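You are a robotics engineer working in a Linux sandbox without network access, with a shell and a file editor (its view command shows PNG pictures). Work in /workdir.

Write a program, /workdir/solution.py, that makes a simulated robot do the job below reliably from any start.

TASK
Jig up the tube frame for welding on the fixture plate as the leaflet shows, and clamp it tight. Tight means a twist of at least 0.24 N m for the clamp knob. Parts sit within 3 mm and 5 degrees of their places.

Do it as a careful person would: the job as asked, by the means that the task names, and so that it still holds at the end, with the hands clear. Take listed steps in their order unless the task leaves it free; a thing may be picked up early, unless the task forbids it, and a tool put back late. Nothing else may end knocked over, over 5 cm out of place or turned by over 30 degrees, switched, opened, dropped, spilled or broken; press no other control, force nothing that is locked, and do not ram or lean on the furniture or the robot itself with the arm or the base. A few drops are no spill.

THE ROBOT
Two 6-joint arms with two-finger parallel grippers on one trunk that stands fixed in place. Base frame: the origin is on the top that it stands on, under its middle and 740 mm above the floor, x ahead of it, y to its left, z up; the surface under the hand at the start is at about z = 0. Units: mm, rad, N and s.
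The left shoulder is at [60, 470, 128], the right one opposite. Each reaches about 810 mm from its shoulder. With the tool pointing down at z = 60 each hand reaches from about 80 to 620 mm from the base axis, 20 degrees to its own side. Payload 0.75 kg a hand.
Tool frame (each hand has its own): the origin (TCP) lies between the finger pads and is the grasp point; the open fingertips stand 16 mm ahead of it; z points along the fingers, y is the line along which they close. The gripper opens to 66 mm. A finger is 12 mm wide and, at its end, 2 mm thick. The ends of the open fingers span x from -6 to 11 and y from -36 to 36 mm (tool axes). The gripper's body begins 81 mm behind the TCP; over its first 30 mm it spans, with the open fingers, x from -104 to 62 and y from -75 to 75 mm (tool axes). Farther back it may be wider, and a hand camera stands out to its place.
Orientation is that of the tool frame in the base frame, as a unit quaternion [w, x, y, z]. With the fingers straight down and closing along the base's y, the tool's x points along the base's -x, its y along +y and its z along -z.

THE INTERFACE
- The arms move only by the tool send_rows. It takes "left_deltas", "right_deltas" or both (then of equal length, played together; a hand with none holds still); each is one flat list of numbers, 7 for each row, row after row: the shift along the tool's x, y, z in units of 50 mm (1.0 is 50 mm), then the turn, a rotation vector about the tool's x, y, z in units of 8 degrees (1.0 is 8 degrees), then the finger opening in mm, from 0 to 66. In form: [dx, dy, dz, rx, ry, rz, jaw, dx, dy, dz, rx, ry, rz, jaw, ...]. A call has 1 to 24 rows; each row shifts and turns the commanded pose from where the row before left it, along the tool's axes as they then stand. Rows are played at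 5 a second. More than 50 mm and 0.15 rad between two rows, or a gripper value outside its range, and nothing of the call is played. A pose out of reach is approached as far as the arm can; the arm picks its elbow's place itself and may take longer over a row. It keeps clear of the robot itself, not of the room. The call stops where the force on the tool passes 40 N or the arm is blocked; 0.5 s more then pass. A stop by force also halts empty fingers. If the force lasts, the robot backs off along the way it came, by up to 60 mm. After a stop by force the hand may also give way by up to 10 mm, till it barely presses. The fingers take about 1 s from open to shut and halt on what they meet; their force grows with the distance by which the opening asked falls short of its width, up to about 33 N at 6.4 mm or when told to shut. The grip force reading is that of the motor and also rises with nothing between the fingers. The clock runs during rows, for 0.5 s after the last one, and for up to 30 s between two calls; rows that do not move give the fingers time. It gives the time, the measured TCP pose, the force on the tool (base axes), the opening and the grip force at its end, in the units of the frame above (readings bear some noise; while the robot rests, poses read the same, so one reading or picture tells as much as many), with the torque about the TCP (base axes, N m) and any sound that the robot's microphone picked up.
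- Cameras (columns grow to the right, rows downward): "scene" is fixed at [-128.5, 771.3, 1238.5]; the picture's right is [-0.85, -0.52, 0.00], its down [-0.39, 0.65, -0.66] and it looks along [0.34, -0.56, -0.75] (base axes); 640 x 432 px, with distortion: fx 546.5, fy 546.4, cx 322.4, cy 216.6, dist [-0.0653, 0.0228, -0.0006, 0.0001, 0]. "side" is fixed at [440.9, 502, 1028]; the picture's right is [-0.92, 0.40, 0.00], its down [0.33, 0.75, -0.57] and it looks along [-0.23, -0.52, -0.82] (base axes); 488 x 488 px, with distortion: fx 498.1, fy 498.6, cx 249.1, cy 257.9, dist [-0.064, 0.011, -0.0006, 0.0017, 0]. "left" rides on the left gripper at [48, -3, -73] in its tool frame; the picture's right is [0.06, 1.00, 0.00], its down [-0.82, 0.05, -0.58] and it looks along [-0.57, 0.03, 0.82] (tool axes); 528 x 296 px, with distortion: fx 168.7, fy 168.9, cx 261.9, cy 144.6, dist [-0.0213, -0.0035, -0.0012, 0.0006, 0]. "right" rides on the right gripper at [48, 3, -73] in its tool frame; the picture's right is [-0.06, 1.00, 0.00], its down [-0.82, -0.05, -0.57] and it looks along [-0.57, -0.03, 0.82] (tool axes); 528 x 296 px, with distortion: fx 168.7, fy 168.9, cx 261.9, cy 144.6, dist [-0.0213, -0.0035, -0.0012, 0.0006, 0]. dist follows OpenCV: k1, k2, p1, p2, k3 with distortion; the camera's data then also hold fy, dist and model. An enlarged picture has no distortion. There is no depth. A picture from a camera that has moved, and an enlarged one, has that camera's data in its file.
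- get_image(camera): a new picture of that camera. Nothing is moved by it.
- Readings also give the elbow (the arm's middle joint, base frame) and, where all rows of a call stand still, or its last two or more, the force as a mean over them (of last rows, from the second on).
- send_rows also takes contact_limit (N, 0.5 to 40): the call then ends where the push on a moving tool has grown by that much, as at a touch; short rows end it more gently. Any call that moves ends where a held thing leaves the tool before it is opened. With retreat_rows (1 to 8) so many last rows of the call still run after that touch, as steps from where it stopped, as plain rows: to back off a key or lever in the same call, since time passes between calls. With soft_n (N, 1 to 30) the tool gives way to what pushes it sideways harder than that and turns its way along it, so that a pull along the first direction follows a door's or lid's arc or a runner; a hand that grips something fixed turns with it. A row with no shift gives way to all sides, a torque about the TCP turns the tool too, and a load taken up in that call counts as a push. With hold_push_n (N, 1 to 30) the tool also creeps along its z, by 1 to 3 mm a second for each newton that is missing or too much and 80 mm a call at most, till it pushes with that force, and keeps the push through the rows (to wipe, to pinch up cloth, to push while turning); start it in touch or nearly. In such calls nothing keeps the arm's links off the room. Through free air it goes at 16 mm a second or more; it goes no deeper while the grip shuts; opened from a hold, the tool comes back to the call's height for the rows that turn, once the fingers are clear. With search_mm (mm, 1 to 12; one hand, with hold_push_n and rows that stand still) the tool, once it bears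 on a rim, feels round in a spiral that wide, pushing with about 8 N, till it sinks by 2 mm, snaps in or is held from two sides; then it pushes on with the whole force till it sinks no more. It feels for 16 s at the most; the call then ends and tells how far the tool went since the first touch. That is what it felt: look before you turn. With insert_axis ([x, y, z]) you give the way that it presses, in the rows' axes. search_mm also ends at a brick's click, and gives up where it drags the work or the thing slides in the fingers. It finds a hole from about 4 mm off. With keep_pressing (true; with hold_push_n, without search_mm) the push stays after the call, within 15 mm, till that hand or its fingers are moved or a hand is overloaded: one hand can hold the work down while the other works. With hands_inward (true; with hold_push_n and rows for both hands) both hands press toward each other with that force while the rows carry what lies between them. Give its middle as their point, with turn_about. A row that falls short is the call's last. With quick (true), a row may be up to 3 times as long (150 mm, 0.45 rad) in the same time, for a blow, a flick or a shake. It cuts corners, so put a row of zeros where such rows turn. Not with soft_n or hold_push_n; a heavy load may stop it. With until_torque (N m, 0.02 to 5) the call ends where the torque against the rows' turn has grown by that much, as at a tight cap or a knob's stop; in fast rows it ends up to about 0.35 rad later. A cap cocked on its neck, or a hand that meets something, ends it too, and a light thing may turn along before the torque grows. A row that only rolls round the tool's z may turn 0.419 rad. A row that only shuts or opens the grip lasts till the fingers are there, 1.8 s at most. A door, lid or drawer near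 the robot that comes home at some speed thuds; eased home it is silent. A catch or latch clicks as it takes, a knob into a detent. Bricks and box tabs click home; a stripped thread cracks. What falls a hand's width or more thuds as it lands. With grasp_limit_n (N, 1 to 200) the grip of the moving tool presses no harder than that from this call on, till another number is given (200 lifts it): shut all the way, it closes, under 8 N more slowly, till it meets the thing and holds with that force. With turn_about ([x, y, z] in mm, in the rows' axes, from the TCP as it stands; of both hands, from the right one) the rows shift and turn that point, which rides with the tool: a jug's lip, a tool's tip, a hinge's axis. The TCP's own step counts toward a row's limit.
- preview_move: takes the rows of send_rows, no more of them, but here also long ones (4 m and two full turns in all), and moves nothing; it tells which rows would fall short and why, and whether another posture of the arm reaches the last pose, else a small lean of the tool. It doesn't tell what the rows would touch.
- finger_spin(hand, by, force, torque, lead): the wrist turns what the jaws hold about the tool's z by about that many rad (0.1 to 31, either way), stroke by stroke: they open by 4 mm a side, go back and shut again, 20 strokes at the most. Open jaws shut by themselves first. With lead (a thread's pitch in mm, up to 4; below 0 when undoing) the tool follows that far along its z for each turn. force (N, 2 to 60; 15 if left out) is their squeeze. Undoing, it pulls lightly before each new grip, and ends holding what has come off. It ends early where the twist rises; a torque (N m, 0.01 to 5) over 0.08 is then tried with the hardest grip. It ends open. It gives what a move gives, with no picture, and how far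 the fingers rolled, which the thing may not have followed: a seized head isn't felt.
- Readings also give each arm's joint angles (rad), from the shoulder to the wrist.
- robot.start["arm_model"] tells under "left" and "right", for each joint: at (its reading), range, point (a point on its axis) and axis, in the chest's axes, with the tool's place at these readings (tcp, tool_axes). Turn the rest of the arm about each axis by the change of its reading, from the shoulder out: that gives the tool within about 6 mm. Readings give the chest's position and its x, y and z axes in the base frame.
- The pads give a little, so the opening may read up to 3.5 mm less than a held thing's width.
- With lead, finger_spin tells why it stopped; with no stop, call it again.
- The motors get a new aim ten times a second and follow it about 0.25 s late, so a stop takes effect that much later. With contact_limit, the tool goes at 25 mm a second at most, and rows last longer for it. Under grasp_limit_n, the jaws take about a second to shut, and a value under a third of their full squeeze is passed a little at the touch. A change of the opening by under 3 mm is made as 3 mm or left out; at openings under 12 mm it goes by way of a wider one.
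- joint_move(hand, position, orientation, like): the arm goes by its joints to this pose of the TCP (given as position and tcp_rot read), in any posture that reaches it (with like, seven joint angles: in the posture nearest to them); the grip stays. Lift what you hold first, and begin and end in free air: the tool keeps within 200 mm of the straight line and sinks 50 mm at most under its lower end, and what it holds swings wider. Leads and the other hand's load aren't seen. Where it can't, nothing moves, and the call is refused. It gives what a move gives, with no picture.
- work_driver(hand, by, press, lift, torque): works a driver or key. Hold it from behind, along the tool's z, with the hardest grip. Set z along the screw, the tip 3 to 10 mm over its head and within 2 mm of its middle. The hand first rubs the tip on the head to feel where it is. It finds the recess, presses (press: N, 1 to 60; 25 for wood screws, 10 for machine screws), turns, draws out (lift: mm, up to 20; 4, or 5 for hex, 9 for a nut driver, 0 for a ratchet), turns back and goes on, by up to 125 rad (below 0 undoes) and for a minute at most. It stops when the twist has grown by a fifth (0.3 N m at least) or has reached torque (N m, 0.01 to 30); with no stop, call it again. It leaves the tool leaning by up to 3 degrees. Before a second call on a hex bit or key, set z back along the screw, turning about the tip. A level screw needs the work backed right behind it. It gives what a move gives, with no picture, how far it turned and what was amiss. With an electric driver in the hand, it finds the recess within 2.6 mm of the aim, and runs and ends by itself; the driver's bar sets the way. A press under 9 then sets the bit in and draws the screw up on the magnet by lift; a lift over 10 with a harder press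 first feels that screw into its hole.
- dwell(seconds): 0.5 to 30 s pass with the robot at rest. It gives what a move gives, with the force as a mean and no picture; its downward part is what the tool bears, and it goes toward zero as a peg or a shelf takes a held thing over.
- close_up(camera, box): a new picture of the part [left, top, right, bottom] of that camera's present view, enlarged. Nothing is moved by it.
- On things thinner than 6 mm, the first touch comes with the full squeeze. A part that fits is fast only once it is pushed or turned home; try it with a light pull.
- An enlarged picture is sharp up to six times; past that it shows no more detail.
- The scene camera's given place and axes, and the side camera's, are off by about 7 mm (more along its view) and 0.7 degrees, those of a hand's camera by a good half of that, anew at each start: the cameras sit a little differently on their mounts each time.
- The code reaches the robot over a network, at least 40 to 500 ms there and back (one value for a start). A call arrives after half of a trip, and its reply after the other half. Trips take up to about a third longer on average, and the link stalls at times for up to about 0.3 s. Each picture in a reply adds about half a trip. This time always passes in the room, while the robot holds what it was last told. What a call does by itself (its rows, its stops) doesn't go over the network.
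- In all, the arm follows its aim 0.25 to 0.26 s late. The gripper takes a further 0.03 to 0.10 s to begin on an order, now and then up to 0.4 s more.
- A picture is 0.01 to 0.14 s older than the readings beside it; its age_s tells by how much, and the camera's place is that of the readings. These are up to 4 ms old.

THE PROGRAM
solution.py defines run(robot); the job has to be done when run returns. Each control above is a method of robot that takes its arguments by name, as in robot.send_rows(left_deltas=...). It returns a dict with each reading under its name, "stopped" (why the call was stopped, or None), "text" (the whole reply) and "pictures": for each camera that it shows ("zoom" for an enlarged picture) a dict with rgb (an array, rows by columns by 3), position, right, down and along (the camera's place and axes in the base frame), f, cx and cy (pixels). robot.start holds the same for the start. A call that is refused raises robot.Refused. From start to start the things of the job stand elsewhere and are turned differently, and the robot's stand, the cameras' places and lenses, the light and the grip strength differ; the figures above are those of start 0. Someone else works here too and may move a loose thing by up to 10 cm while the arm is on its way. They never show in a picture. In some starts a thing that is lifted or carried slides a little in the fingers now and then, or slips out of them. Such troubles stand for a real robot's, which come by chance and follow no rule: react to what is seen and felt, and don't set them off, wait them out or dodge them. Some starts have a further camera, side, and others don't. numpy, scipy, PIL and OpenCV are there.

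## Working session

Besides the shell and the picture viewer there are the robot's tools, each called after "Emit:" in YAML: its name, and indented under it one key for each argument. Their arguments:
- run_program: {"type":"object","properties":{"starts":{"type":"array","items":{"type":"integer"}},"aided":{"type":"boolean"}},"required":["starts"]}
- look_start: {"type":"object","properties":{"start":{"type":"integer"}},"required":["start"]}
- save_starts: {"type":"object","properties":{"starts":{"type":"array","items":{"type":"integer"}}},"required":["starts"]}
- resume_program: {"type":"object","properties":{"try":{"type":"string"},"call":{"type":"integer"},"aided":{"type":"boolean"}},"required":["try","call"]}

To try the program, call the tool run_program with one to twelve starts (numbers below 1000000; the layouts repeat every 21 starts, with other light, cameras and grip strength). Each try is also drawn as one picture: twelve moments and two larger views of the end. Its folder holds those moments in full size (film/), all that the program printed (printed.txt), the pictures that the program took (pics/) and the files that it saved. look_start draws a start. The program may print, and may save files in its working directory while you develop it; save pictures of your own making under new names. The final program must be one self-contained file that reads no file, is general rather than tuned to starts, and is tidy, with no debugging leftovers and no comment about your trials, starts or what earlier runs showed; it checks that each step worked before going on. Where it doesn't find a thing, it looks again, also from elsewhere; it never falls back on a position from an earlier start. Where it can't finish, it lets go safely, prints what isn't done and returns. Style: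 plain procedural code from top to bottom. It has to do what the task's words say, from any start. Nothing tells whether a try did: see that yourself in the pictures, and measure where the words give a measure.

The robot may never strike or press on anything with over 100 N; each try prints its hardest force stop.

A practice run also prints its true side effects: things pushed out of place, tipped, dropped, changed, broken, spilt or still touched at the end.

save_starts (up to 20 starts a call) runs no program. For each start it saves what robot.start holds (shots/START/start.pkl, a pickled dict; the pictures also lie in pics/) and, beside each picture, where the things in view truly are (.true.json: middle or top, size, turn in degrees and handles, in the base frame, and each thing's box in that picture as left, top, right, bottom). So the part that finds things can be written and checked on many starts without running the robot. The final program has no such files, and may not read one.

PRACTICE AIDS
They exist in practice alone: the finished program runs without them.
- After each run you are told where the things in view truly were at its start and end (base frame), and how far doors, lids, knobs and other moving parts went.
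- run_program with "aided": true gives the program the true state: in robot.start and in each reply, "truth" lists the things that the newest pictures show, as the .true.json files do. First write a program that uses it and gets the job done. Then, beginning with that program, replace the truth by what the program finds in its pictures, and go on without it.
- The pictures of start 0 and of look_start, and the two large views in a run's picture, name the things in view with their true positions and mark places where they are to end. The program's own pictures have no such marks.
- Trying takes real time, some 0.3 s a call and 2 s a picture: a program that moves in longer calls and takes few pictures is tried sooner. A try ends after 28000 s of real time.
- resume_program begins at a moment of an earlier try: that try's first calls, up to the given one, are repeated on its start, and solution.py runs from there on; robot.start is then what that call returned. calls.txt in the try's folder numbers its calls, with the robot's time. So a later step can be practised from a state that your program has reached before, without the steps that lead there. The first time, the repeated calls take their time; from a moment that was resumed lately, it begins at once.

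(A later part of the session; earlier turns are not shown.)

```bash
cd /workdir && cat src/e_spot.py src/f_lost.py
```

```text
# ---------------------------------------------------------------- spotting the parts

# Half length, half width and the height of the top where each kind of part is laid out.
SIZES = {"stop": (12, 12, 40), "fence": (75, 12, 33), "long tube": (112, 12.5, 25), "short tube": (62, 12.5, 25),
         "strap": (85, 11, 10), "knob": (18, 18, 75)}
TUBES = ("long tube", "short tube")
ROUND = ("stop", "knob")


def likeness(colours, white, kind):
    """How well each pixel has the colour of this kind of thing, from 0 to 1."""
    red, green, blue = np.moveaxis(np.log(colours + 0.002) - white, -1, 0)
    warm, yellow = red - green, green - blue
    if kind == "stop":
        margin = np.minimum(yellow - warm - 0.72, 0.9 - warm)
    elif kind == "knob":
        margin = np.minimum(warm - 0.95 + 0.5 * (colours[..., 0] > 0.93), yellow - 1.2)
    elif kind == "fence":
        margin = warm - yellow - 0.5
    elif kind == "strap":
        margin = -np.maximum(warm, yellow) - 0.4
    elif kind == "wood":
        margin = np.minimum(np.minimum(yellow - 0.3, 0.9 - warm), 0.35 - np.abs(yellow - warm - 0.3))
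    else:
        margin = np.minimum(0.22 + 0.35 * (colours.max(-1) > 0.85) - np.abs(warm), 0.33 - np.abs(yellow))
    return np.clip(0.5 + margin / 0.2, 0, 1)


def template(kind):
    """Points on a part's top, and four groups of points just outside it."""
    length, width, _ = SIZES[kind]
    if kind in ROUND:
        core = np.r_[circle(0.3 * width, 0, count=4), circle(0.72 * width, 0, count=8)]
        return core[:, :3], circle(width + 7, 0, count=24)[:, :3].reshape(4, 6, 3)
    core = np.array([(x, y, 0) for x in np.linspace(5 - length, length - 5, 10) for y in (-5, 5)])
    sides = [[(x, side * (width + 7), 0) for x in np.linspace(8 - length, length - 8, 6)] for side in (-1, 1)]
    ends = [[(side * (length + 8), y, 0) for y in np.linspace(-5, 5, 6)] for side in (-1, 1)]
    return core, np.array(sides + ends)


def spot(view, kind, middle, reach, others, z=None):
    """Scored poses at which a part of this kind may lie, within reach of a point."""
    length, _, laid_out = SIZES[kind]
    z = laid_out if z is None else z
    corner = np.asarray(middle[:2]) - reach - length - 12
    top, seen = from_above(view, corner, np.full(2, 2 * (reach + length + 12)), z, 2, others)
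    like, bright = likeness(top, view.white, kind), np.log(top[..., 1] + 0.002)
    if kind in TUBES and seen.any():
        like *= bright > np.median(bright[seen]) - 1.3
    layers = cv2.GaussianBlur(np.dstack([like * seen, bright * seen, seen]).astype(np.float32), (0, 0), 1.2)
    stride = 1 if kind in ROUND else 2
    stands_out = np.maximum(like - cv2.blur(like, (30, 30)), bright - cv2.blur(bright, (30, 30)))
    cells = stride * np.argwhere(((layers[..., 0] > 0.6) & (stands_out > 0.15))[::stride, ::stride])
    cells = cells[np.linalg.norm(corner + 2 * cells - middle[:2], axis=1) < reach][:30000]
    if not len(cells):
        return []
    core, outside = template(kind)
    yaws = [0] if kind in ROUND else np.arange(-90, 90, 3)
    scores = []
    for yaw in yaws:
        inner, outer = [sample(layers, cells[:, None, ::-1] + carry(turn(z=yaw), points.reshape(-1, 3))[:, 1::-1] / 2)
                        for points in (core, outside)]
        inner, outer = inner.mean(1), outer.reshape(-1, 4, 6, 3)
        colour, shown = inner[:, 0] / (inner[:, 2] + 1e-3), outer[..., 2].mean(2)
        contrast = colour[:, None] - outer[..., 0].mean(2) / (shown + 1e-3)
        if kind in TUBES and z > PLATE_TOP + 10:
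            around = np.where(outer[..., 2] > 0.5, outer[..., 1] / (outer[..., 2] + 1e-3), -9).max(2)
            contrast = np.maximum(contrast, 1.5 * ((inner[:, 1] / (inner[:, 2] + 1e-3))[:, None] - around))
        contrast = np.clip(contrast, 0, 1) * shown + 0.3 * (1 - shown)
        scores.append(colour ** 2 * inner[:, 2] * (0.7 * contrast.mean(1) + 0.3 * contrast.min(1)))
    best, score = np.argmax(scores, axis=0), np.max(scores, axis=0)
    return strongest([thing(kind, shift(*(corner + 2 * cells[k]), z) @ turn(z=yaws[best[k]]), score[k])
                      for k in np.argsort(-score)[:400] if score[k] > 0.3])


def overlap(first, second):
    """Whether two parts, seen from above, take up the same place."""
    points = carry(inverse(second.pose) @ first.pose, template(first.kind)[0])
    return (np.abs(points[:, :2]) < SIZES[second.kind][:2]).all(1).mean() > 0.15


def strongest(things):
    """Of findings that are rivals for one place, the best."""
    kept = []
    for found in sorted(things, key=lambda found: -found.score):
        if not any(alike(found, other) and overlap(found, other) for other in kept):
            kept.append(found)
    return kept


def without(things, part):
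    return [other for other in things if other is not part]


def alike(first, second):
    return first.kind == second.kind or first.kind in TUBES and second.kind in TUBES


def shows_colour(view, part, others):
    """How much of a part's top has its colour in this view, or None where most of the top is hidden."""
    points = carry(part.pose, template(part.kind)[0])
    seen = visible(view, points, others)
    if seen.mean() < 0.6:
        return None
    return likeness(sample(view.image, project(view, points[seen])[None]), view.white, part.kind).mean()


def note(job, view, middle, reach, kinds=tuple(SIZES)):
    """Bring the list of loose parts up to date with what this view shows round a point."""
    screens = job.placed + [job.plate] + [job.astray] * bool(job.astray)
    for part in list(job.loose):
        colour = shows_colour(view, part, screens)
        if colour is not None and np.linalg.norm(part.pose[:2, 3] - view.pose[:2, 3]) < 260 and colour < 0.4:
            job.loose = without(job.loose, part)
    for kind in sorted(kinds, key=lambda kind: -SIZES[kind][2]):
        knobs = [part for part in job.loose if part.kind == "knob" and kind == "stop"]
        found = spot(view, kind, middle, reach, screens + knobs)
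        sure = 0.6 if kind in TUBES else 0.5
        job.loose = strongest(job.loose + [part for part in found if part.score > sure and on_bench(job, kind, part.pose[:3, 3])])


def on_bench(job, kind, point):
    x, y = point[:2]
    clear_of_robot = min(np.hypot(x - arm.points[0][0], y - arm.points[0][1]) for arm in (job.left, job.right)) > 140
    return clear_of_robot and 60 < x < 620 and from_wall(job.right, point) > 0 and y < (330 if kind in TUBES else 200)


def rack_under(parts):
    """The rack as an obstacle, taken to reach a little beyond the parts that stand in it; a list of one or none."""
    feet = [carry(part.pose, block(SIZES[part.kind][0] + 8, 22, 0, 1)) * [1, 1, 0] for part in parts if part.kind in ROUND + ("fence",)]
    middle = np.median([foot.mean(0) for foot in feet], axis=0) if feet else 0
    corners = [foot + [0, 0, z] for foot in feet if np.linalg.norm(foot.mean(0) - middle) < 200 for z in (0, RACK_TOP - 5)]
    return [SimpleNamespace(pose=np.eye(4), solids=[solid_of(np.concatenate(corners))])] if corners else []


def spot_wall(view):
    """The line on the right where the wood of the bench ends and the wall stands, as a pose whose x runs along it; or None."""
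    corner = np.array([240.0, -680.0])
    top, seen = from_above(view, corner, (320, 160), 0, 2)
    yellow = np.minimum(np.log((top[..., 1] + 0.002) / (top[..., 2] + 0.002)) + view.white[2], 0.7)
    rise = ndimage.gaussian_filter(yellow, (4, 1.5), order=(0, 1)) * ndimage.minimum_filter(seen, (17, 11))
    rows = np.flatnonzero(rise.max(1) > 0.03)
    if len(rows) < 20:
        return None
    x, y = (corner + 2 * np.c_[rows, rise[rows].argmax(1)]).T
    slope, offset = least_squares(lambda line: line[0] * (x - 400) + line[1] - y, [0, np.median(y)], loss="cauchy").x
    return shift(400, offset) @ turn(z=np.clip(np.degrees(slope), -2.5, 2.5))


def vantage(arm, point, yaw, pitch, height):
    """The pose from which the camera sees a strip through this point clear of the fingers, or None."""
    lean = np.radians(pitch)
    camera = shift(*point) @ turn(z=yaw) @ shift(-height * np.tan(np.radians(10) - lean), 0, height)
    goal = camera @ hand_pose((0, 0, 0), 0, pitch) @ shift(*-arm.mount[:3, 3])
    clear_of_wall = from_wall(arm, carry(goal, [(0, 0, 0), (0, 0, -100)])).min() > 85
    return goal if clear_of_wall and angles_for(arm, goal) is not None else None


# The strips of the bench, each with the arm that looks at it and the way its camera faces.
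STRIPS = [("right", (470, -170), 0), ("right", (330, -530), 90), ("right", (330, -430), 90), ("right", (290, -10), 90),
          ("left", (300, 70), -90), ("left", (300, 180), -90), ("right", (130, -200), 0),
          ("right", (300, -300), 90), ("right", (300, -150), 90), ("left", (300, 280), -90),
          ("left", (300, 125), -90), ("left", (300, 230), -90), ("left", (400, 120), 0), ("left", (220, 120), 0)]


# ---------------------------------------------------------------- looking for a part that may lie in any pose

# The tilt of a round part that lies on its side, and the height of its coloured body's middle then.
LYING = {"stop": (90, 12), "knob": (76, 17.5)}


def evidence(job, view, kind, point, reach, known):
    """How much each ray that passes near a point speaks for a part that is not among the known, laid onto the bench."""
    eye = view.pose[:3, 3]
    half = min(1.5 * (reach + SIZES[kind][0] + 40), 400)
    grain = max(1, half / 150)
    corner = (eye + (point - eye) * eye[2] / (eye[2] - point[2]))[:2] - half
    (top, bare), (_, new), (_, off_plate) = [from_above(view, corner, (2 * half, 2 * half), 0, grain, screens) for screens in (
        known, [other for other in known if other.kind == kind], [job.plate])]
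    like = likeness(top, view.white, kind)
    if kind in TUBES:
        bright, plate = np.log(top[..., 1] + 0.002), bare & ~off_plate
        ground = np.where(plate, bright, np.median(bright[plate]) if plate.any() else 0)
        ground = cv2.resize(ndimage.median_filter(ground[::5, ::5], int(18 / grain)), bright.shape)
        like *= np.where(off_plate, bright > np.median(bright) - 1.3, np.clip(3 * (bright - ground) - 1, 0, 1))
        new = bare = bare & ~ndimage.maximum_filter(cv2.blur(like * bare, (int(70 / grain),) * 2) > 0.7, int(90 / grain))
    layer = (like * new - (1 - like) * (bare + 0.1)).astype(np.float32)
    return SimpleNamespace(eye=eye, corner=corner, grain=grain, layer=cv2.GaussianBlur(layer, (0, 0), 1))


def agreement(maps, kind, guesses):
    """How much of the evidence a part would cover, for guesses at its middle, its turn and its tilt."""
    skin, total = SHAPES[kind].skin, 0
    turns = Rotation.from_euler("ZY", guesses[:, 3:], degrees=True).as_matrix().swapaxes(1, 2)
    points, normals = (skin[:, :3] - middle_of(kind)[:3, 3]) @ turns + guesses[:, None, :3], skin[:, 3:] @ turns
    for seen in maps:
        rays = points - seen.eye
        stretch = -seen.eye[2] / rays[..., 2]
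        areas = np.maximum(0, -(normals * rays).sum(2)) / np.linalg.norm(rays, axis=2) * stretch ** 2
        cells = (seen.eye[:2] + rays[..., :2] * stretch[..., None] - seen.corner) / seen.grain
        total += (areas * sample(seen.layer, cells[..., ::-1])).sum(1)
    return total / len(maps) / (np.linalg.norm(skin[:, 3:], axis=1).sum() / 4)


def middle_of(kind):
    """The middle of a part's coloured body, in the part's frame."""
    return shift(z=-(13 if kind == "knob" else SHOULDERS[kind]) / 2)


def posed(kind, middle, yaw, pitch, roll=0):
    return shift(*middle) @ turn(z=yaw) @ turn(y=pitch) @ turn(x=roll) @ inverse(middle_of(kind))


def rough_pose(job, views, kind, point, reach, known):
    """The middle, turn and tilt of a part that the colours show within reach of a point, or None.
    Random guesses are improved step by step."""
    random, maps = np.random.default_rng(0), [evidence(job, view, kind, point, reach, known) for view in views]
    middles = []
    for seen in maps:
        cells = random.permutation(np.argwhere(seen.layer > 0.5).repeat(10, axis=0))[:9000]
        feet = np.c_[cells * seen.grain + seen.corner, np.zeros(len(cells))]
        middles += [middle for middle in feet + (seen.eye - feet) * random.uniform(5, 75, (len(feet), 1)) / seen.eye[2]
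                    if np.hypot(*(middle - point)[:2]) < reach and on_bench(job, kind, middle)]
    if not middles:
        return None
    middles = random.permutation(middles)[:3000]
    guesses = np.c_[middles, random.uniform(-90, 90, (len(middles), 2)) * [1, kind in ROUND]]
    scores = agreement(maps, kind, guesses)
    guesses, scores = guesses[np.argsort(-scores)[:40]], -np.sort(-scores)[:40]
    for size in np.geomspace(8, 0.5, 120):
        steps = random.normal(0, size, guesses.shape) * (random.random(guesses.shape) < 0.5)
        tried = guesses + steps * np.r_[1, 1, 1, np.full(2, 57 / SIZES[kind][0])]
        tried[:, 2] = np.clip(tried[:, 2], 4, 85)
        gained = agreement(maps, kind, tried)
        guesses[gained > scores], scores = tried[gained > scores], np.maximum(scores, gained)
    return guesses[scores.argmax()] if scores.max() > 0.2 else None


def exact_pose(job, views, kind, guess):
    """The fit of a part's edges near a rough guess; of a round part, every direction is tried."""
    middle, (yaw, pitch) = guess[:3], guess[3:]
    if kind in ROUND:
        leans = [(0, 0), (0, 180)] + [(yaw, pitch) for pitch in (25, 52, LYING[kind][0], 120) for yaw in range(0, 360, 20)]
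        starts = [posed(kind, middle, *lean) for lean in leans]
    else:
        starts = [posed(kind, middle + [0, 0, up], yaw, wrap(tilt, 180), roll) for tilt in (0, pitch) for up in (-4, 0, 4, 8)
                  for roll in {"fence": (0, 90, 180, 270), "strap": (0, 90)}.get(kind, (0,))]
    others = standing_over(job, thing(kind, starts[0]))
    spread = np.array([4, 4, 4, 0.01 if kind in TUBES else 10, 10, 0.01 if kind == "stop" else 5])
    moves = [turn(z=spin) for spin in range(0, 60, 10)] if kind in ROUND else level_moves(8, 2, [0])
    fits = [fit_pose(views, kind, start if kind == "stop" else search_shift(views, kind, start, moves, others), spread, others,
                     (5, 4, 3, 2, 1.2), about=middle_of(kind)) for start in starts]
    fits = [fit_pose(views, kind, fit.pose, spread, others, (3, 2, 1.5, 1, 0.7, 0.6), about=middle_of(kind))
            for fit in sorted(fits, key=lambda fit: -fit.count)[:8]]
    return max(fits, key=lambda fit: fit.count)


def look_round(job, kind, guess):
    """Views from three sides of the place where a part is guessed to be."""
    point = guess[:3]
    arm, views = job.right if point[1] < 50 else job.left, []
    take_turn(job, arm)
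    arm.trim = np.eye(4)
    yaws = [0] * (kind in ROUND) + [wrap(guess[3] + 60, 180) + 30 - back for back in (0, 180)] + [0, 90, -90]
    for yaw, (pitch, aside) in itertools.product(yaws, ((22, 0), (-15, 70), (-15, -70), (5, 90), (5, -90), (0, 0))):
        goal = vantage(arm, carry(shift(*point) @ turn(z=yaw), [0, aside, 0]), yaw, pitch, max(225 - point[2], 170))
        if goal is not None and len(views) < 3 and abs(yaw) < 150 and all(
                np.linalg.norm(miss(goal @ arm.mount, view.pose)[:3]) > 75 for view in views):
            travel(job, arm, goal, OPEN)
            views.append(look_at(arm, point + (SIZES[kind][0] + 50) * circle(1, 0, count=8)[:, :3]))
    return views


def pin_down(job, kind, guess, known):
    """The part that closer looks find near a guess, or None."""
    for _ in range(2):
        views, point = look_round(job, kind, guess), guess[:3]
        guess = rough_pose(job, views, kind, point, 50 + SIZES[kind][0] / 2, known) if len(views) > 1 else None
        if guess is None:
            return None
        if np.linalg.norm(guess[:2] - point[:2]) < 25:
            break
    fit = exact_pose(job, views, kind, guess)
    place = fit.pose @ middle_of(kind)
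    DEBUG("pin", kind, fit, views, place[:3, 3], place[2, :3] * 57, heading(place))
    if kind == "strap" and place[2, 2] < 0:
        place = place @ turn(x=180)
    if upright(place) and abs(place[2, 0]) * SIZES[kind][0] < 3:
        place = shift(*place[:3, 3]) @ turn(z=heading(place))
    return thing(kind, place @ inverse(middle_of(kind))) if fit.share > (0.5 if kind in TUBES else 0.38) and fit.count > 90 else None


def hunt(job, kind, near):
    """Seek a part that may lie anywhere and anyhow, first round the point where it was last."""
    job.loose = [other for other in without(job.loose, job.astray) if other.score > 0 or other.kind != kind]
    job.astray = None
    name, across = ("right", 90) if near[1] < 50 else ("left", -90)
    mistaken = []
    for name, point, yaw in [(name, near[:2], 0), (name, near[:2], across)] + strips_from(near):
        view = survey(job, getattr(job, name), point, yaw)
        for _ in range(3 if view else 0):
            guess = rough_pose(job, [view], kind, np.r_[point, 30], 300, job.loose + job.placed + mistaken)
            if guess is None:
                break
            part = pin_down(job, kind, guess, job.loose + job.placed)
            if part:
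                job.astray = part
                note(job, view, np.array(point), 200, TUBES + ("strap",))
                job.loose.append(part)
                return part
            mistaken.append(thing(kind, posed(kind, guess[:3], *guess[3:])))
    raise Trouble("no %s was found" % kind)
```

```bash
cd /workdir && cat src/f_hand.py
```

```text
# ---------------------------------------------------------------- keeping clear

PAD = np.array([3.5, 0.0, 8.0])


def hand_points(gap):
    """Points on the outside of the gripper, in the tool's frame."""
    levels = [(-2 - 20 * share, 11 + 14 * share, 2 + 22 * share, 16 - 61 * share) for share in np.linspace(0, 1, 9)]
    finger = np.array([(x, gap / 2 + y, z) for back, front, thick, z in levels + [(-25, 29, 26, -62)]
                       for x in np.linspace(back, front, 4) for y in (0, thick)])
    body = np.array([(37, 30, -81), (-37, 30, -81), (20, 75, -81), (-20, 75, -81), (28, 52, -81), (-28, 52, -81),
                     (62, 12, -81), (55, 12, -62), (-70, 22, -95), (-104, 22, -95), (-104, 22, -150)])
    half = np.r_[finger, body]
    return np.r_[half, half * [1, -1, 1]]


def part_points(kind):
    """Points on the outside of a part, in its own frame."""
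    length, width, _ = SIZES[kind]
    return np.array(list(itertools.product(np.linspace(-length, length, int(length / 6) + 1), (-width, 0, width),
                                           (0, -HEIGHTS[kind]))))


def room_among(things, points):
    """How far these points of the base frame stay from some things."""
    least = np.inf
    for other in things:
        local = carry(inverse(other.pose), points)
        least = min(least, *[(solid[:, :3] @ local.T + solid[:, 3:]).max(0).min() for solid in other.solids])
    return least


def clearance(job, points, skip=None):
    """How far these points stay from the bench, the wall and all known things."""
    return min(points[:, 2].min() + 5, from_wall(job.right, points).min() - 6,
               room_among(without(job.loose + job.placed + job.fixed, skip), points))


def room_for_fingers(job, kind, tool, skip=None):
    """The room that the hand has round a part, and the opening that gives it."""
    width = 2 * SIZES[kind][1]
    return max((min(clearance(job, np.concatenate([carry(shift(z=lift) @ tool, hand_points(width + spare))
                                                   for lift in (0, 8)]), skip), spare / 2 - 1.5, 4), width + spare)
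               for spare in (20, 14, 10, 7))


def held_pose(arm):
    return where(arm) @ arm.grip


def travel(job, arm, goal, jaw=None):
    """Go to a pose by a way that is high enough for the hand and what it holds."""
    start = where(arm)
    points = hand_points(max(arm.gap, jaw or 0))
    if arm.held:
        points = np.r_[points, carry(arm.grip, part_points(arm.held.kind))]
    for height in np.arange(min(start[2, 3], goal[2, 3]), max(200, start[2, 3] + 1), 10):
        first, last = [shift(z=max(0, height - end[2, 3])) @ end for end in (start, goal)]
        swept = np.concatenate([carry(step, points) for step in steps_to(first, last, 15)])
        if clearance(job, swept[from_wall(job.right, swept) > 50]) > 32:
            break
    corners = [first] * int(first[2, 3] > start[2, 3] + 3)
    corners += [step for step in steps_to(first, last, 25)[:-1] if angles_for(arm, step) is None]
    corners += [last] * int(last[2, 3] > goal[2, 3] + 3)
    move(arm, *[within_reach(arm, corner) for corner in corners], goal, jaw=jaw, rest=2)


def go_home(job, *arms):
    for arm in arms or (job.right, job.left):
        if np.linalg.norm(miss(HOME[arm.name], where(arm))[:3]) > 30:
            travel(job, arm, HOME[arm.name])


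def take_turn(job, arm):
    """Send the other arm home, so that this one has the bench to itself."""
    go_home(job, job.left if arm is job.right else job.right)


# ---------------------------------------------------------------- looking for parts

def survey(job, arm, point, yaw):
    """A view of the strip of the bench through a point, or None where the arm cannot take it."""
    for pitch, height in itertools.product((10, 0, -10, -20), (270, 210)):
        goal = vantage(arm, (*point, 0), yaw, pitch, height)
        if goal is not None:
            take_turn(job, arm)
            travel(job, arm, goal, OPEN)
            return look(arm)
    return None


def find_wall(arm):
    for x in (430, 370, 490):
        move(arm, hand_pose((x, -450, 210), 0, 10), rest=2)
        wall = spot_wall(look(arm))
        if wall is not None:
            return wall
    raise Trouble("the wall on the right was not found")


def strips_from(point):
    return sorted(STRIPS, key=lambda strip: np.hypot(*(strip[1] - point[:2])))


def find(job, kind, near):
    """The laid out part of this kind that is nearest to a point, or None. Where some are missing, the bench is searched."""
    wanted = sum(step.kind == kind for step in STEPS) - sum(part.kind == kind for part in job.placed)
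    for name, point, yaw in [(None, None, None)] + strips_from(near):
        view = name and survey(job, getattr(job, name), point, yaw)
        if view:
            note(job, view, np.array(point), 330)
        parts = [part for part in job.loose if part.kind == kind and part.score > 0]
        if len(parts) >= wanted:
            break
    return min(parts, key=lambda part: np.linalg.norm(part.pose[:2, 3] - near[:2]) - 1000 * min(part.score, 0.8), default=None)


def outline(kind, place):
    return carry(place, part_points(kind))


def level_moves(along, across, yaws):
    return [shift(x, y) @ turn(z=yaw) for x in range(-along, along + 1) for y in range(-across, across + 1) for yaw in yaws]


def socket(kind, place):
    """What hides the pin or the shaft of a part that stands in a hole."""
    return thing("socket", place @ shift(z=-SHOULDERS[kind] - 1.5))


def close_views(arm, kind, place, wide):
    points = outline(kind, place)
    distances = np.linalg.norm(points - wide.pose[:3, 3], axis=1)
    return [look_at(arm, points[distances < distances.min() + (45 if kind not in ROUND else 90)], 12)] + [wide] * (kind not in ROUND)


def examine(job, arm, part):
    """Look at a part from where the hand is and measure its pose. Gives whether it was there."""
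    kind, start, wide = part.kind, part.pose, look(arm)
    if part is job.astray:
        others = standing_over(job, part)
        moves = [inverse(start) @ shift(x, y) @ start for x in range(-4, 5) for y in range(-4, 5)]
        spread = np.array([2, 2, 2, 0.5, 0.5, 0.5])
    else:
        found = spot(wide, kind, start[:3, 3], 25, job.placed + [job.plate], start[2, 3])
        if not found:
            job.loose = without(job.loose, part)
            note(job, wide, start[:3, 3], 160)
            return False
        others, start = without(job.loose, part) + job.placed + [job.plate, socket(kind, start)], found[0].pose
        moves = {"stop": level_moves(6, 6, [0]), "knob": level_moves(11, 11, range(0, 60, 6))}.get(kind) or level_moves(24, 6, range(-2, 3))
        spread = np.array([3, 3, 0.3, 0.01, 0.01, 0.01 if kind == "stop" else 3])
    views = close_views(arm, kind, start, wide)
    fit = fit_pose(views, kind, search_shift(views, kind, start, moves, others), spread, others)
    DEBUG("examine", kind, fit, views)
    part.pose, part.score = (fit.pose, 1.0) if fit.share > 0.35 else (part.pose, 0.0)
    return part.score > 0


def standing_over(job, part):
    """The things that may hide some of a part, whatever it lies on."""
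    top = (part.pose @ middle_of(part.kind))[2, 3] + SHOULDERS[part.kind] / 2
    return [other for other in without(job.loose + job.placed, part) if other.pose[2, 3] > top + 5]


# ---------------------------------------------------------------- picking up

SHOULDERS = {"stop": 20, "fence": 13, "long tube": 25, "short tube": 25, "strap": 10, "knob": 27}
HEIGHTS = {"stop": 34, "fence": 27, "long tube": 25, "short tube": 25, "strap": 10, "knob": 68}

# How far under a part's top the middle of the pads goes, and the grips to try: place along the part and pitch.
DEPTHS = {"stop": 9.5, "fence": 3, "long tube": 7, "short tube": 7.5, "strap": 0.5, "knob": 7}
GRIPS = {"stop": [(0, 0), (0, 12), (0, 20)], "knob": [(0, -35), (0, -42), (0, -48), (0, 18), (0, 26)],
         "fence": [(10, 0), (0, 0), (16, 0), (-10, 0), (-16, 0), (10, 20), (0, -20)],
         "long tube": [(0, 0), (10, 0), (-10, 0), (0, 20), (0, -20), (22, 0), (-22, 0), (22, 15), (-22, -15),
                       (34, 0), (-34, 0), (34, 20), (-34, -20), (46, 20), (-46, -20)],
         "short tube": [(18, 0), (8, 10), (0, 0), (-15, 0), (0, -20), (28, 0), (18, 20), (-28, 0), (-18, -20)],
         "strap": [(0, 0), (15, 0), (-15, 0), (0, 20), (0, -20), (35, 0), (-35, 0), (30, 20), (-30, -20)]}
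# Further grips for a part that has gone astray, and how much higher a tube may be taken where there is little room.
LEANS = [(0, pitch) for pitch in (-30, 30, -48, 42, 90, -90, 135, -135)]
SHALLOW = 6


def grasp_of(kind, offset, pitch, yaw=0, rise=0):
    """The tool's pose in the part's frame."""
    cos, sin = np.cos(np.radians(pitch)), np.sin(np.radians(pitch))
    lower = np.sign(cos) * (PAD[2] * (abs(cos) - 1) + 7 * abs(sin))
    return turn(z=yaw) @ hand_pose((-offset, 0, lower + rise - DEPTHS[kind]), 0, pitch) @ shift(*-PAD)


def comfortable(arm, goal, spare=SPARE):
    return -goal[2, 2] > 0.5 and abs(facing(goal)) < 150 and all(
        angles_for(arm, shift(z=lift) @ goal, spare) is not None for lift in (0, 40))


def grasps_for(job, part):
    """The ways to take a part, the best first, each with the tool's turn about the part's z."""
    kind, grips = part.kind, GRIPS[part.kind]
    if kind not in ROUND:
        turns = sorted((0, 180), key=lambda yaw: abs(wrap(heading(part.pose) + yaw - 30)))
    elif upright(part.pose):
        turns = [yaw - heading(part.pose) for yaw in (90, 120, 60, -90, -60, -120, 30, 0, -30, 145, -145)]
    else:
        turns = np.degrees(np.arctan2(part.pose[2, 1], part.pose[2, 0])) + np.array([0, 180])
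    if part is job.astray or not upright(part.pose):
        grips = grips + LEANS + [(share * SIZES[kind][0], 0) for share in (0.65, -0.65, 0.85, -0.85) if kind not in ROUND]
    for rise, (offset, pitch), yaw in itertools.product((0, SHALLOW) if kind in TUBES else (0,), grips, turns):
        yield grasp_of(kind, offset, pitch, yaw, rise), yaw


def plan_grasp(job, arm, part, goal, like=None):
    """Choose how to hold a part so that it can be both taken and set down at the goal; where a pose of the tool is
    given, with the tool turned much like that. Gives the grasp, the opening and the goal, turned to suit; or None.
    To get a part that has gone astray back onto the bench, the fingers may wedge it a little off its neighbours."""
    spare = SPARE if like is None else SPARE / 3
    best, best_room = None, -3 if part is job.astray and goal[2, 3] < PLATE_TOP + 5 else 0.2
    for grasp, yaw in grasps_for(job, part):
        tool = part.pose @ grasp
        if like is not None and np.trace((inverse(like) @ tool)[:3, :3]) < 1 + 2 * np.cos(np.radians(25)):
            continue
        if not comfortable(arm, tool, spare) or any(np.abs((tool - failed)[:3] * [60, 60, 60, 1]).max() < 9 for failed in job.failed):
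            continue
        room, opening = room_for_fingers(job, part.kind, tool, part)
        ends = [goal @ turn(z=end - yaw) for end in range(0, 360, 30 if part.kind in ROUND and upright(goal) else 180)]
        for end in sorted(ends, key=lambda end: abs(facing(end @ grasp) - 0.9 * facing(tool))):
            if room > best_room + 0.3:
                least = min(room, 3 + room_for_fingers(job, part.kind, end @ grasp, part)[0])
                if least > max(best_room + 0.3, min(room, 3) - 0.01) and comfortable(arm, end @ grasp, spare):
                    if not (clear_of_body(arm, tool) and clear_of_body(arm, end @ grasp)):
                        break
                    best, best_room = (grasp, opening, end), least
        if best_room >= 4:
            break
    return best


def viewpoint(arm, kind, place, grasp):
    """A pose above a grasp from which the camera sees the whole part."""
    tool = place @ grasp
    level = shift(*place[:3, 3]) @ turn(z=facing(tool))
    goal = shift(z=50 + 0.25 * SIZES[kind][0]) @ tool
    camera = carry(inverse(level) @ goal, arm.mount[:3, 3])
    first_seen = camera[0] + camera[2] * np.tan(np.radians(3) - np.arcsin(-level[:3, 0] @ goal[:3, 2]))
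    for share in (1, 0.5, 0):
        back = shift(*level[:3, 0] * share * min(0, -SIZES[kind][0] - 5 - first_seen)) @ goal
        if angles_for(arm, back) is not None:
            return back
    return within_reach(arm, goal)


def reach_down(arm, tool, height):
    """Come down on a grasp from a height above it, and make up what friction holds back."""
    move(arm, shift(z=height) @ tool, pace=12, rest=2)
    if np.linalg.norm(miss(tool, where(arm))[:2]) > 1.3:
        move(arm, shift(z=height - 4) @ tool, pace=12, rest=2)
    move(arm, tool, pace=8, rest=2, learn=False)
    for _ in range(3):
        short = miss(where(arm), tool)[2]
        if short < 1.2 or arm.push > 12:
            break
        play(arm, [shift(z=-min(short, 4)) @ arm.aim] * 3)
    if miss(where(arm), tool)[2] > 3.5:
        raise Trouble("something is in the way of the fingers")


def pick_up(job, arm, part, goal):
    """Take a part so that it can be set down at the goal. Gives the goal, turned to suit the grip."""
    take_turn(job, arm)
    arm.trim = np.eye(4)
    plan = plan_grasp(job, arm, part, goal)
    for _ in range(3):
        if plan is None:
            raise Trouble("there is no room to take the " + part.kind)
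        job.trying = tool = part.pose @ plan[0]
        travel(job, arm, viewpoint(arm, part.kind, part.pose, plan[0]), max(plan[1], 44))
        if not examine(job, arm, part):
            raise Trouble("the %s is not where it was" % part.kind)
        plan = plan_grasp(job, arm, part, goal, like=tool)
        if plan:
            break
        plan = plan_grasp(job, arm, part, goal)
    else:
        raise Trouble("the %s could not be measured" % part.kind)
    grasp, opening, end = plan
    job.astray, job.trying = part, part.pose @ grasp
    move(arm, shift(z=DEPTHS[part.kind] + 24) @ part.pose @ grasp, jaw=opening, rest=0)
    reach_down(arm, part.pose @ grasp, DEPTHS[part.kind] + 16)
    before = miss(part.pose @ grasp, where(arm))
    play(arm, [arm.aim], jaw=0)
    if abs(arm.gap - 2 * SIZES[part.kind][1] + 1) > 3:
        raise Trouble("the fingers missed the " + part.kind)
    job.loose = without(job.loose, part)
    off = six_of(inverse(where(arm)) @ part.pose @ grasp)
    arm.held, arm.grip = part, nudge(off * [1, 0, 1, 0, 1, 0]) @ inverse(grasp)
    DEBUG("grasp", part.kind, before[:3], off * [1, 1, 1, 57, 57, 57], arm.gap, "pitch %.0f yaw %.0f" % (np.degrees(np.arccos(-grasp[2, 2])), facing(where(arm))))
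    feel_grip(arm, lifted=False)
    move(arm, shift(z=LIFTS[part.kind]) @ where(arm), pace=6, rest=0)
    job.trying, job.failed = None, []
    if part.kind in ROUND:
        return end
    arm.grip = arm.grip @ inverse(end) @ goal
    return goal


LIFTS = {"stop": 20, "fence": 20, "long tube": 12, "short tube": 12, "strap": 12, "knob": 50}


def feel_grip(arm, lifted=True):
    """Measure how the held part lies in the fingers, also where it has slid since it was lifted. Gives the view."""
    kind, start = arm.held.kind, held_pose(arm)
    view = look_at(arm, outline(kind, start), 10)
    pads = inverse(arm.grip) @ shift(*PAD)
    others = [socket(kind, start)] * int(not lifted and upright(start))
    spread = np.array([0.4 if kind == "long tube" else 1.2, 1, 0.5, 0.2, 0.3, 0.3])
    reaches = (2.5, 1.5, 1, 0.7, 0.6)
    fit = kept = slid = fit_pose([view], kind, start, spread, others, reaches, about=pads)
    if lifted:
        slides = [pads @ shift(x, 0, z) @ turn(y=pitch) @ inverse(pads) for x in np.arange(-6, 6.1, 1.5)
                  for z in np.arange(-4.5, 12.1, 1.5) for pitch in np.arange(-18, 18.1, 2 if kind == "stop" else 1)]
        slid = fit_pose([view], kind, search_shift([view], kind, start, slides, ()), spread * [4, 1, 8, 1, 20, 1], (),
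                        reaches[1:], start, pads)
        fit = slid if slid.share > kept.share + 0.12 else kept
    LOG[-1]["grip"] = (kind, arm.grip, lifted)
    DEBUG("grip" if fit is kept else "SLID", kind, fit, [view], d6(inverse(pads) @ inverse(start) @ fit.pose @ pads), "/ %.2f %.2f" % (kept.share, slid.share))
    arm.grip = inverse(where(arm)) @ fit.pose
    return view


# ---------------------------------------------------------------- setting down

def trim_to_plate(job, arm, part):
    """Correct what is left of the arm's error by the holes that the camera sees from here."""
    view = look(arm, (80, 0, 448, 206))
    others = job.placed + job.loose + [part]
    fit = fit_pose([view], "plate", job.plate.pose, np.array([1, 1, 0.7, 0.15, 0.15, 0.2]), others, (2, 1.5, 1, 0.7, 0.5))
    DEBUG("trim", "plate", fit, [view], d6(inverse(job.plate.pose) @ fit.pose))
    if fit.count > 25 and fit.share > 0.6:
        arm.trim = job.plate.pose @ inverse(fit.pose) @ arm.trim


def off_seat(arm, goal):
    """How far the ends of the held part's underside are from their places, in the goal's frame."""
    kind = arm.held.kind
    ends = np.array([(side * SIZES[kind][0] * (kind not in ROUND), 0, -HEIGHTS[kind]) for side in (-1, 1)])
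    return carry(inverse(goal) @ held_pose(arm), ends) - ends


def bring(arm, goal, **options):
    """Bring the held part to a pose. Gives how far it stays above that."""
    move(arm, goal @ inverse(arm.grip), rest=2, **options)
    DEBUG("bring", arm.held.kind, off_seat(arm, goal).ravel(), arm.push)
    return miss(where(arm), goal @ inverse(arm.grip))[2]


def wiggle(arm, goal):
    """Stir the held part under a light push. Gives how far it then stays above a pose."""
    middle = arm.aim
    pivot = shift(*held_pose(arm)[:3, 3])
    twist = 0 if arm.held.kind in ROUND else 0.6
    play(arm, [shift(radius * np.cos(k * np.pi / 3), radius * np.sin(k * np.pi / 3))
               @ pivot @ turn(z=twist * np.sin(k * np.pi / 2)) @ inverse(pivot) @ middle
               for radius in (2, 3.5) for k in range(6)] + [middle] * 2)
    DEBUG("wiggle", arm.held.kind, off_seat(arm, goal).ravel(), arm.push)
    return miss(where(arm), goal @ inverse(arm.grip))[2]


def way_in(job, step, goal):
    """The poses through which a part goes to its seat, from the last one in free air on."""
    end = shift(SIZES[step.kind][0], 0, -HEIGHTS[step.kind])
    poses = [goal @ shift(x, y, z) @ end @ turn(z=skew) @ turn(y=tilt) @ inverse(end) for x, y, z, tilt, skew in step.way]
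    if step.kind == "knob":
        poses[:2] = [shift(*miss(strap_at(job, goal).pose, goal)[:2]) @ above for above in poses[:2]]
    return poses


def strap_at(job, place):
    return min((part for part in job.placed if part.kind == "strap"), key=lambda part: np.linalg.norm(miss(part.pose, place)[:2]))


def line_up(job, arm, step, goal):
    """Hold a part over its place and measure it there against the plate, and a knob's strap as well."""
    bring(arm, shift(z=10) @ way_in(job, step, goal)[0], pace=15)
    trim_to_plate(job, arm, thing(step.kind, held_pose(arm)))
    view = feel_grip(arm)
    if step.kind == "knob":
        strap = strap_at(job, goal)
        fit = fit_pose([view], "strap", strap.pose, np.array([2, 2, 0.1, 0.01, 0.01, 1]), [thing("knob", held_pose(arm))])
        DEBUG("strap", "knob", fit, [view], d6(inverse(strap.pose) @ fit.pose))
        strap.pose = fit.pose


def goes_in(arm, hover, *stages):
    """Lead the held part through the stages of its way in. Gives whether it got to the last."""
    kind = arm.held.kind
    for again in range(3):
        if again:
            bring(arm, shift(z=12) @ hover, pace=15, learn=False)
        bring(arm, hover, pace=5)
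        if np.abs(off_seat(arm, hover)[:, :2] * [0.5 if kind in TUBES else 1, 1]).max() < 1.1:
            break
    return all(bring(arm, stage, pace=4, learn=False) < room or kind != "knob" and wiggle(arm, stage) < room
               for stage, room in zip(stages, [2.5] * (len(stages) - 1) + [PUSH + 2]))


def seat(job, arm, step, goal):
    """Carry the held part to its place on the plate and push it home."""
    travel(job, arm, shift(z=28) @ way_in(job, step, goal)[0] @ inverse(arm.grip))
    for aside in ((0, 0), (0, 0), (0, 0), (0, 1), (0, -1), (1, 0), (-1, 0), (0, 0)):
        try:
            line_up(job, arm, step, goal)
            if goes_in(arm, *[shift(*aside) @ stage for stage in way_in(job, step, goal)]):
                return
        except Trouble:
            if not arm.held:
                raise
            lift_off(arm)
    raise Trouble("the %s does not go into its place" % step.kind)


def lift_off(arm):
    """Draw the hand up out of whatever has stopped it."""
    try:
        move(arm, within_reach(arm, shift(z=HEIGHTS[arm.held.kind] if arm.held else 35) @ where(arm)), pace=10, learn=False)
    finally:
        anchor(arm)


def let_go(job, arm):
    """Take the push off, open the fingers and draw them up."""
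    kind, arm.held = arm.held.kind, None
    start = where(arm)
    move(arm, start, rest=0)
    play(arm, [arm.aim], jaw=min(room_for_fingers(job, kind, start)[1], 2 * SIZES[kind][1] + 14))
    move(arm, shift(z=DEPTHS[kind] + 16) @ start, pace=8, rest=0)


def measure(job, arm, kind, place):
    """Fit a part that is expected at this place on the plate."""
    view = look_at(arm, outline(kind, place), 12)
    others = [other for other in job.placed if np.linalg.norm(miss(other.pose, place)[:3]) > 10] + [socket(kind, place)]
    if kind == "knob":
        moves = [shift(z=z) @ level for level in level_moves(2, 2, range(0, 60, 6)) for z in (-2, -1, 0)]
    else:
        moves = level_moves(15 if kind == "strap" else 6, 6, (-2, -1, 0, 1, 2))
    spread = np.array([2, 2, 0.2 if kind in TUBES else 2, 1, 1, 0.01 if kind == "stop" else 3])
    fit = fit_pose([view], kind, search_shift([view], kind, place, moves, others), spread, others)
    DEBUG("measure", kind, fit, [view], d6(inverse(place) @ fit.pose), carry(inverse(job.plate.pose), fit.pose[:3, 3]))
    return fit


def in_place(kind, place, goal):
    """Whether a measured pose is that of a part in its seat."""
    off = np.abs(carry(inverse(goal), place[:3, 3]))
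    level = place[2, 2] > np.cos(np.radians(6)) and abs(place[2, 0]) * SIZES[kind][0] < 3.5
    square = kind in ROUND or abs(wrap(heading(place) - heading(goal), 180)) < 3.5
    return level and square and (off < ([4.5, 2.3, 4.5] if kind in TUBES else 3)).all()


def sits(job, arm, part, goal, grasp):
    """Look from above a grasp whether a part lies in its place, and keep its measured pose."""
    arm.trim = np.eye(4)
    travel(job, arm, viewpoint(arm, part.kind, goal, grasp), max(arm.jaw, 44))
    trim_to_plate(job, arm, thing(part.kind, goal))
    fit = measure(job, arm, part.kind, goal)
    part.pose = shift(*fit.pose[:2, 3], goal[2, 3]) @ turn(z=heading(fit.pose))
    return fit.share > 0.35 and in_place(part.kind, fit.pose, goal)


# ---------------------------------------------------------------- tightening

KNOB_SEATED = 61.7
TIGHT = 0.42
STROKE = 2.75


def roll(arm, by, step, **options):
    """Turn the wrist alone, by so many rad in steps. Gives whether a rising twist ended it."""
    count = int(np.ceil(abs(by) / step))
    aims = [arm.aim @ turn(z=np.degrees(by * (k + 1) / count)) for k in range(count)]
    return bool(play(arm, aims + aims[-1:] * 3, **options)["stopped"])


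def tighten(job, arm, knob):
    """Screw a knob down stroke by stroke, until its collar is on the strap and it takes the full twist."""
    x, y = knob.pose[:2, 3] - arm.points[0][:2]
    tool = hand_pose(knob.pose[:3, 3] + [0, 0, 1.5], np.degrees(np.arctan2(y, x)))
    travel(job, arm, shift(z=30) @ tool, 50)
    reach_down(arm, tool, 18)
    try:
        for _ in range(14):
            roll(arm, -STROKE - arm.angles[5], 0.41)
            knob.pose = shift(*measure(job, arm, "knob", knob.pose).pose[:3, 3])
            play(arm, [shift(z=np.clip(1.5 - miss(where(arm), knob.pose)[2], -3, 3)) @ arm.aim] * 2)
            play(arm, [arm.aim], jaw=0)
            firm = knob.pose[2, 3] < PLATE_TOP + KNOB_SEATED + 2.5
            if roll(arm, 2 * STROKE - 1, 0.1 if firm else 0.4, until_torque=0.15):
                while arm.twist < TIGHT and arm.angles[5] < STROKE:
                    roll(arm, 0.06 if arm.twist > 0.15 else 0.15, 0.15)
                    DEBUG("twist", "knob", float(arm.angles[5]), "%.2f" % arm.twist, arm.gap)
            tight = arm.twist >= TIGHT
            play(arm, [arm.aim], jaw=50)
            if tight and firm:
                knob.tight = True
                return
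        raise Trouble("the knob does not get tight")
    finally:
        play(arm, [arm.aim], jaw=50)
        play(arm, [shift(z=lift) @ arm.aim for lift in (15, 30, 45)])
        roll(arm, -arm.angles[5] or 0.01, 0.41)
        anchor(arm)
```

```bash
cd /workdir && cat src/g_job.py exp6.py exp7.py; sed -i "s/    out=\[\];job.fixed/    out=[''];job.fixed/" an16.py; (timeout 500 python3 an16.py 3 4 5 6 7 8 9 11 12 > /tmp/a1.txt 2>&1 &) ; (timeout 500 python3 an16.py 13 14 15 16 17 18 19 > /tmp/a2.txt 2>&1 &)
```

```text
# ---------------------------------------------------------------- the job

PUSH = 2.5
MISHAPS = 12


def straight_down(*heights):
    return [(0, 0, z, 0, 0) for z in heights + (-PUSH,)]


# The ways into the seats. Each row gives the place of the part's leading end along, across and above its seat (mm),
# then the part's tilt and turn about that end (degrees). A tube passes one obstacle at a time and leans on it to
# gain room for the next; a knob first goes through the hole of its strap.
PINNED, LAID_ON, SCREWED = straight_down(16.5, 9, 2), straight_down(2.5), straight_down(37, 31.5, 22, 12, 3)
BETWEEN_FENCES = [(-4, -2, 19, 8, 0), (-4, -2, 10, 8, 0), (-4, -0.3, 10, 8, -1.2), (-4, -0.3, 2, 8, -1.2),
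                  (3, 0.5, 2, 8, 0.8), (2.5, 0.5, 1, 0, 0.8), (0, 0, -PUSH, 0, 0)]
AT_FENCE = [(-3, 2.5, 28, 6, 0), (-3, 2.5, 16, 6, 0), (2, 2.5, 16, 6, 0), (1.5, 2.5, 14, 0, 0), (0, 2.5, 6, 0, 0),
            (0, -2.5, 2, 0, 0), (0, -2, -PUSH, 0, 0)]
BETWEEN_STOPS = [(-3, 2.2, 28, 6, 2), (-3, 2.2, 16, 6, 2), (2, 2.2, 16, 6, 2), (1.5, 2.2, 14, 0, 2), (0, 0, 6, 0, 0),
                 (0, 0, -PUSH, 0, 0)]

# The leaflet's steps: each part with the place of its top on the plate, its turn and its way in.
STEPS = [SimpleNamespace(kind=kind, place=shift(x, y, z) @ turn(z=yaw), way=way) for kind, x, y, z, yaw, way in [
    ("stop", 100, 75, 20, 0, PINNED), ("stop", -100, 75, 20, 0, PINNED), ("stop", -50, 25, 20, 0, PINNED),
    ("stop", 50, -25, 20, 0, PINNED), ("stop", 100, -75, 20, 0, PINNED), ("stop", -100, -75, 20, 0, PINNED),
    ("fence", 0, 125, 13, 0, PINNED), ("fence", 0, -125, 13, 0, PINNED),
    ("long tube", 75, 0, 25, -90, BETWEEN_FENCES), ("long tube", -75, 0, 25, 90, BETWEEN_FENCES),
    ("short tube", 0, -100, 25, 0, AT_FENCE), ("short tube", 0, 0, 25, 0, BETWEEN_STOPS),
    ("short tube", 0, 100, 25, 180, AT_FENCE),
    ("strap", 0, 75, 35, 0, LAID_ON), ("strap", 0, -75, 35, 0, LAID_ON),
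    ("knob", 0, 75, 68, 0, SCREWED), ("knob", 0, -75, 68, 0, SCREWED)]]


def rest_places(job, part):
    """Poses in which a part can be laid on the bench between the arms, the roomiest first."""
    kind, others, places = part.kind, without(job.loose + job.fixed, part), []
    rests = [shift(z=HEIGHTS[kind]) @ turn(z=yaw) for yaw in {"stop": [0], "knob": []}.get(kind, [0, 25, -25])]
    rests += [posed(kind, (0, 0, LYING[kind][1]), yaw, LYING[kind][0]) for yaw in (0, 180, 90, -90) if kind in ROUND]
    for x, y, rest in itertools.product(range(190, 421, 20), range(-20, 141, 10), rests):
        room = room_among(others, carry(shift(x, y) @ rest, part_points(kind)) * [1, 1, 0] + [0, 0, 8])
        if room > 4:
            cost = 0.02 * np.hypot(x - 260, 3 * y) + 2 * abs(rest[1, 0]) - min(room, 50 if kind in ROUND else 18)
            places.append((cost, shift(x, y) @ rest))
    unlike = []
    for _, place in sorted(places, key=lambda pair: pair[0]):
        if all(np.abs((place - other)[:3] * [99, 99, 99, 1]).max() > 35 for other in unlike):
            unlike.append(place)
    return unlike[:20]


def lay_down(job, arm, place):
    part = arm.held
    travel(job, arm, shift(z=25) @ place @ inverse(arm.grip))
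    bring(arm, shift(z=5) @ place, pace=10)
    bring(arm, shift(z=-3) @ place, pace=4, learn=False)
    part.pose = shift(*miss(held_pose(arm), place)[:2]) @ place
    let_go(job, arm)
    job.loose.append(part)
    job.astray = None


def lay_out(job, part, goal):
    """Move a part to a place on the bench from which the right arm can take it to its goal."""
    go_home(job)
    later = SimpleNamespace(**{**vars(job), "loose": without(job.loose, part)})
    for place in rest_places(job, part):
        for arm in sorted((job.right, job.left), key=lambda arm: abs(arm.points[0][1] - part.pose[1, 3])):
            if plan_grasp(job, arm, part, place) and plan_grasp(later, job.right, thing(part.kind, place), goal):
                return lay_down(job, arm, pick_up(job, arm, part, place))
    raise Trouble("there is no way to take the " + part.kind)


def put_aside(job, arm):
    """Lay down what a hand holds: on a free place of the bench, or else on what lies under it."""
    spin = np.degrees(np.arctan2(arm.grip[1, 0], arm.grip[1, 1]))
    for rest, end in itertools.product(rest_places(job, arm.held), (spin, spin + 180)):
        tool = rest @ turn(z=end) @ inverse(arm.grip)
        if comfortable(arm, tool) and room_for_fingers(job, arm.held.kind, tool)[0] > 0:
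            return lay_down(job, arm, rest @ turn(z=end))
    try:
        play(arm, steps_to(arm.aim, shift(z=-outline(arm.held.kind, held_pose(arm))[:, 2].min()) @ arm.aim, 5), contact_limit=8)
    finally:
        if arm.held:
            arm.held.pose = held_pose(arm)
            let_go(job, arm)


def free_hands(job):
    """After a mishap, get both hands empty and clear of everything."""
    for arm in (job.right, job.left):
        if not arm.held and arm.jaw < arm.gap - 5:
            play(arm, [arm.aim], jaw=min(OPEN, arm.gap + 10))
        if where(arm)[2, 3] < 140:
            lift_off(arm)
        anchor(arm)
        if arm.held:
            put_aside(job, arm)


def locate(job, kind, goal):
    """The part to use next: one that has gone astray or lies on its side comes before any other."""
    job.astray = job.astray or next((part for part in job.loose if part.kind == kind and not upright(part.pose)), None)
    near = (job.astray.pose if job.astray else goal)[:3, 3]
    return not job.astray and find(job, kind, near) or hunt(job, kind, near)


def ready_to_take(job, part, goal):
    """Whether the right arm can take a part straight to its goal. A tube is gripped true only when it lies on the bench."""
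    take_turn(job, job.right)
    return (part.kind not in TUBES or upright(part.pose) and part.pose[2, 3] < 31) and plan_grasp(job, job.right, part, goal)


def put_in_place(job, step):
    """Fetch a part, seat it and see that it sits."""
    arm, kind, goal = job.right, step.kind, job.plate.pose @ step.place
    part = locate(job, kind, goal)
    if in_place(kind, part.pose, goal):
        job.loose = without(job.loose, part)
    else:
        for _ in range(3):
            if ready_to_take(job, part, goal):
                break
            lay_out(job, part, goal)
            part = part if upright(part.pose) else locate(job, kind, goal)
        end = pick_up(job, arm, part, goal)
        seat(job, arm, step, end)
        part.pose, grasp = end, inverse(arm.grip)
        DEBUG("seated", kind, d6(inverse(end) @ held_pose(arm)))
        let_go(job, arm)
        if not sits(job, arm, part, end, grasp):
            raise Trouble("the %s does not sit" % kind)
    part.step, part.tight, job.astray = step, False, None
    job.placed.append(part)


def inspect(job):
    """See that the tubes and straps that lie unclamped on top are still in their places."""
    take_turn(job, job.right)
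    kinds = ("strap",) if any(part.kind == "strap" for part in job.placed) else TUBES
    held_by_knobs = [strap_at(job, part.pose) for part in job.placed if part.kind == "knob"]
    for part in [part for part in job.placed if part.kind in kinds and all(part is not strap for strap in held_by_knobs)]:
        goal = job.plate.pose @ part.step.place
        if not sits(job, job.right, part, goal, grasp_of(part.kind, 0, 0, 180 * (abs(heading(goal)) > 135))):
            job.placed, job.astray = without(job.placed, part), part
            raise Trouble("a %s has shifted" % part.kind)
    job.shaken = False


def set_up(job):
    """Calibrate both arms on the plate and take stock of the bench."""
    move(job.left, HOME["left"])
    job.plate = job.plate or find_plate(job.right)
    job.fixed = [job.plate]
    for arm in (job.right, job.left):
        take_turn(job, arm)
        calibrate(arm, job.plate)
        if arm is job.right:
            arm.wall = find_wall(arm)
        for name, point, yaw in STRIPS[:6]:
            view = name == arm.name and survey(job, arm, point, yaw)
            if view:
                note(job, view, np.array(point), 330)
    job.fixed += rack_under(job.loose)
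    job.ready = True


def steps_left(job):
    return [step for step in STEPS if all(part.step is not step for part in job.placed)]


def slack_knobs(job):
    return [part for part in job.placed if part.kind == "knob" and not part.tight]


def work(job):
    """Do all that is left of the job."""
    free_hands(job)
    if not job.ready:
        set_up(job)
    while steps_left(job) or slack_knobs(job):
        if job.shaken and not job.astray:
            inspect(job)
        if slack_knobs(job):
            tighten(job, job.right, slack_knobs(job)[0])
        else:
            put_in_place(job, steps_left(job)[0])


def finish(job):
    """Work on after each mishap; in the end take the hands away and say what is left undone."""
    for _ in range(MISHAPS):
        try:
            work(job)
            break
        except Trouble as trouble:
            print("Mishap: %s." % trouble)
            ON_TROUBLE(job, trouble)
            job.shaken = job.shaken or bool(job.astray)
            job.failed, job.trying = [] if job.trying is None else job.failed + [job.trying], None
    for _ in range(3):
        try:
            free_hands(job)
            go_home(job)
            break
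        except Trouble as trouble:
            print("Mishap while leaving: %s." % trouble)
    undone = ["place a " + step.kind for step in steps_left(job)] + ["tighten a knob" for _ in slack_knobs(job)]
    print("Not done: %s." % ", ".join(undone) if undone else "The frame is jigged up and clamped.")


def new_job(robot):
    return SimpleNamespace(left=make_arm(robot, "left"), right=make_arm(robot, "right"), plate=None,
                           fixed=[], loose=[], placed=[], astray=None, trying=None, failed=[], shaken=False, ready=False)
def experiment(robot):
    sc=view_of(robot.start['pictures']['scene']);u=project(sc,[(640,-170,0)])[0]
    keep('leaflet',view_of(robot.close_up(camera='scene',box=[int(u[0]-60),int(u[1]-30),int(u[0]+60),int(u[1]+51)])['pictures']['zoom']))
    finish(new_job(robot))
def experiment(robot):
    run,k0,*rest=open('/workdir/resume.txt').read().split()
    job=load_state(robot,run,int(k0))
    if rest: UNTIL[0]=int(rest[0])
    todo={int(k) for k in rest[1].split(',')} if len(rest)>1 else set()
    DROP['rng']=np.random.default_rng(int(rest[2]) if len(rest)>2 else 0)
    def on(arm):
        k=len(job.placed)
        if k in todo: todo.remove(k);return True
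    DROP['on']=on
    finish(job)
```

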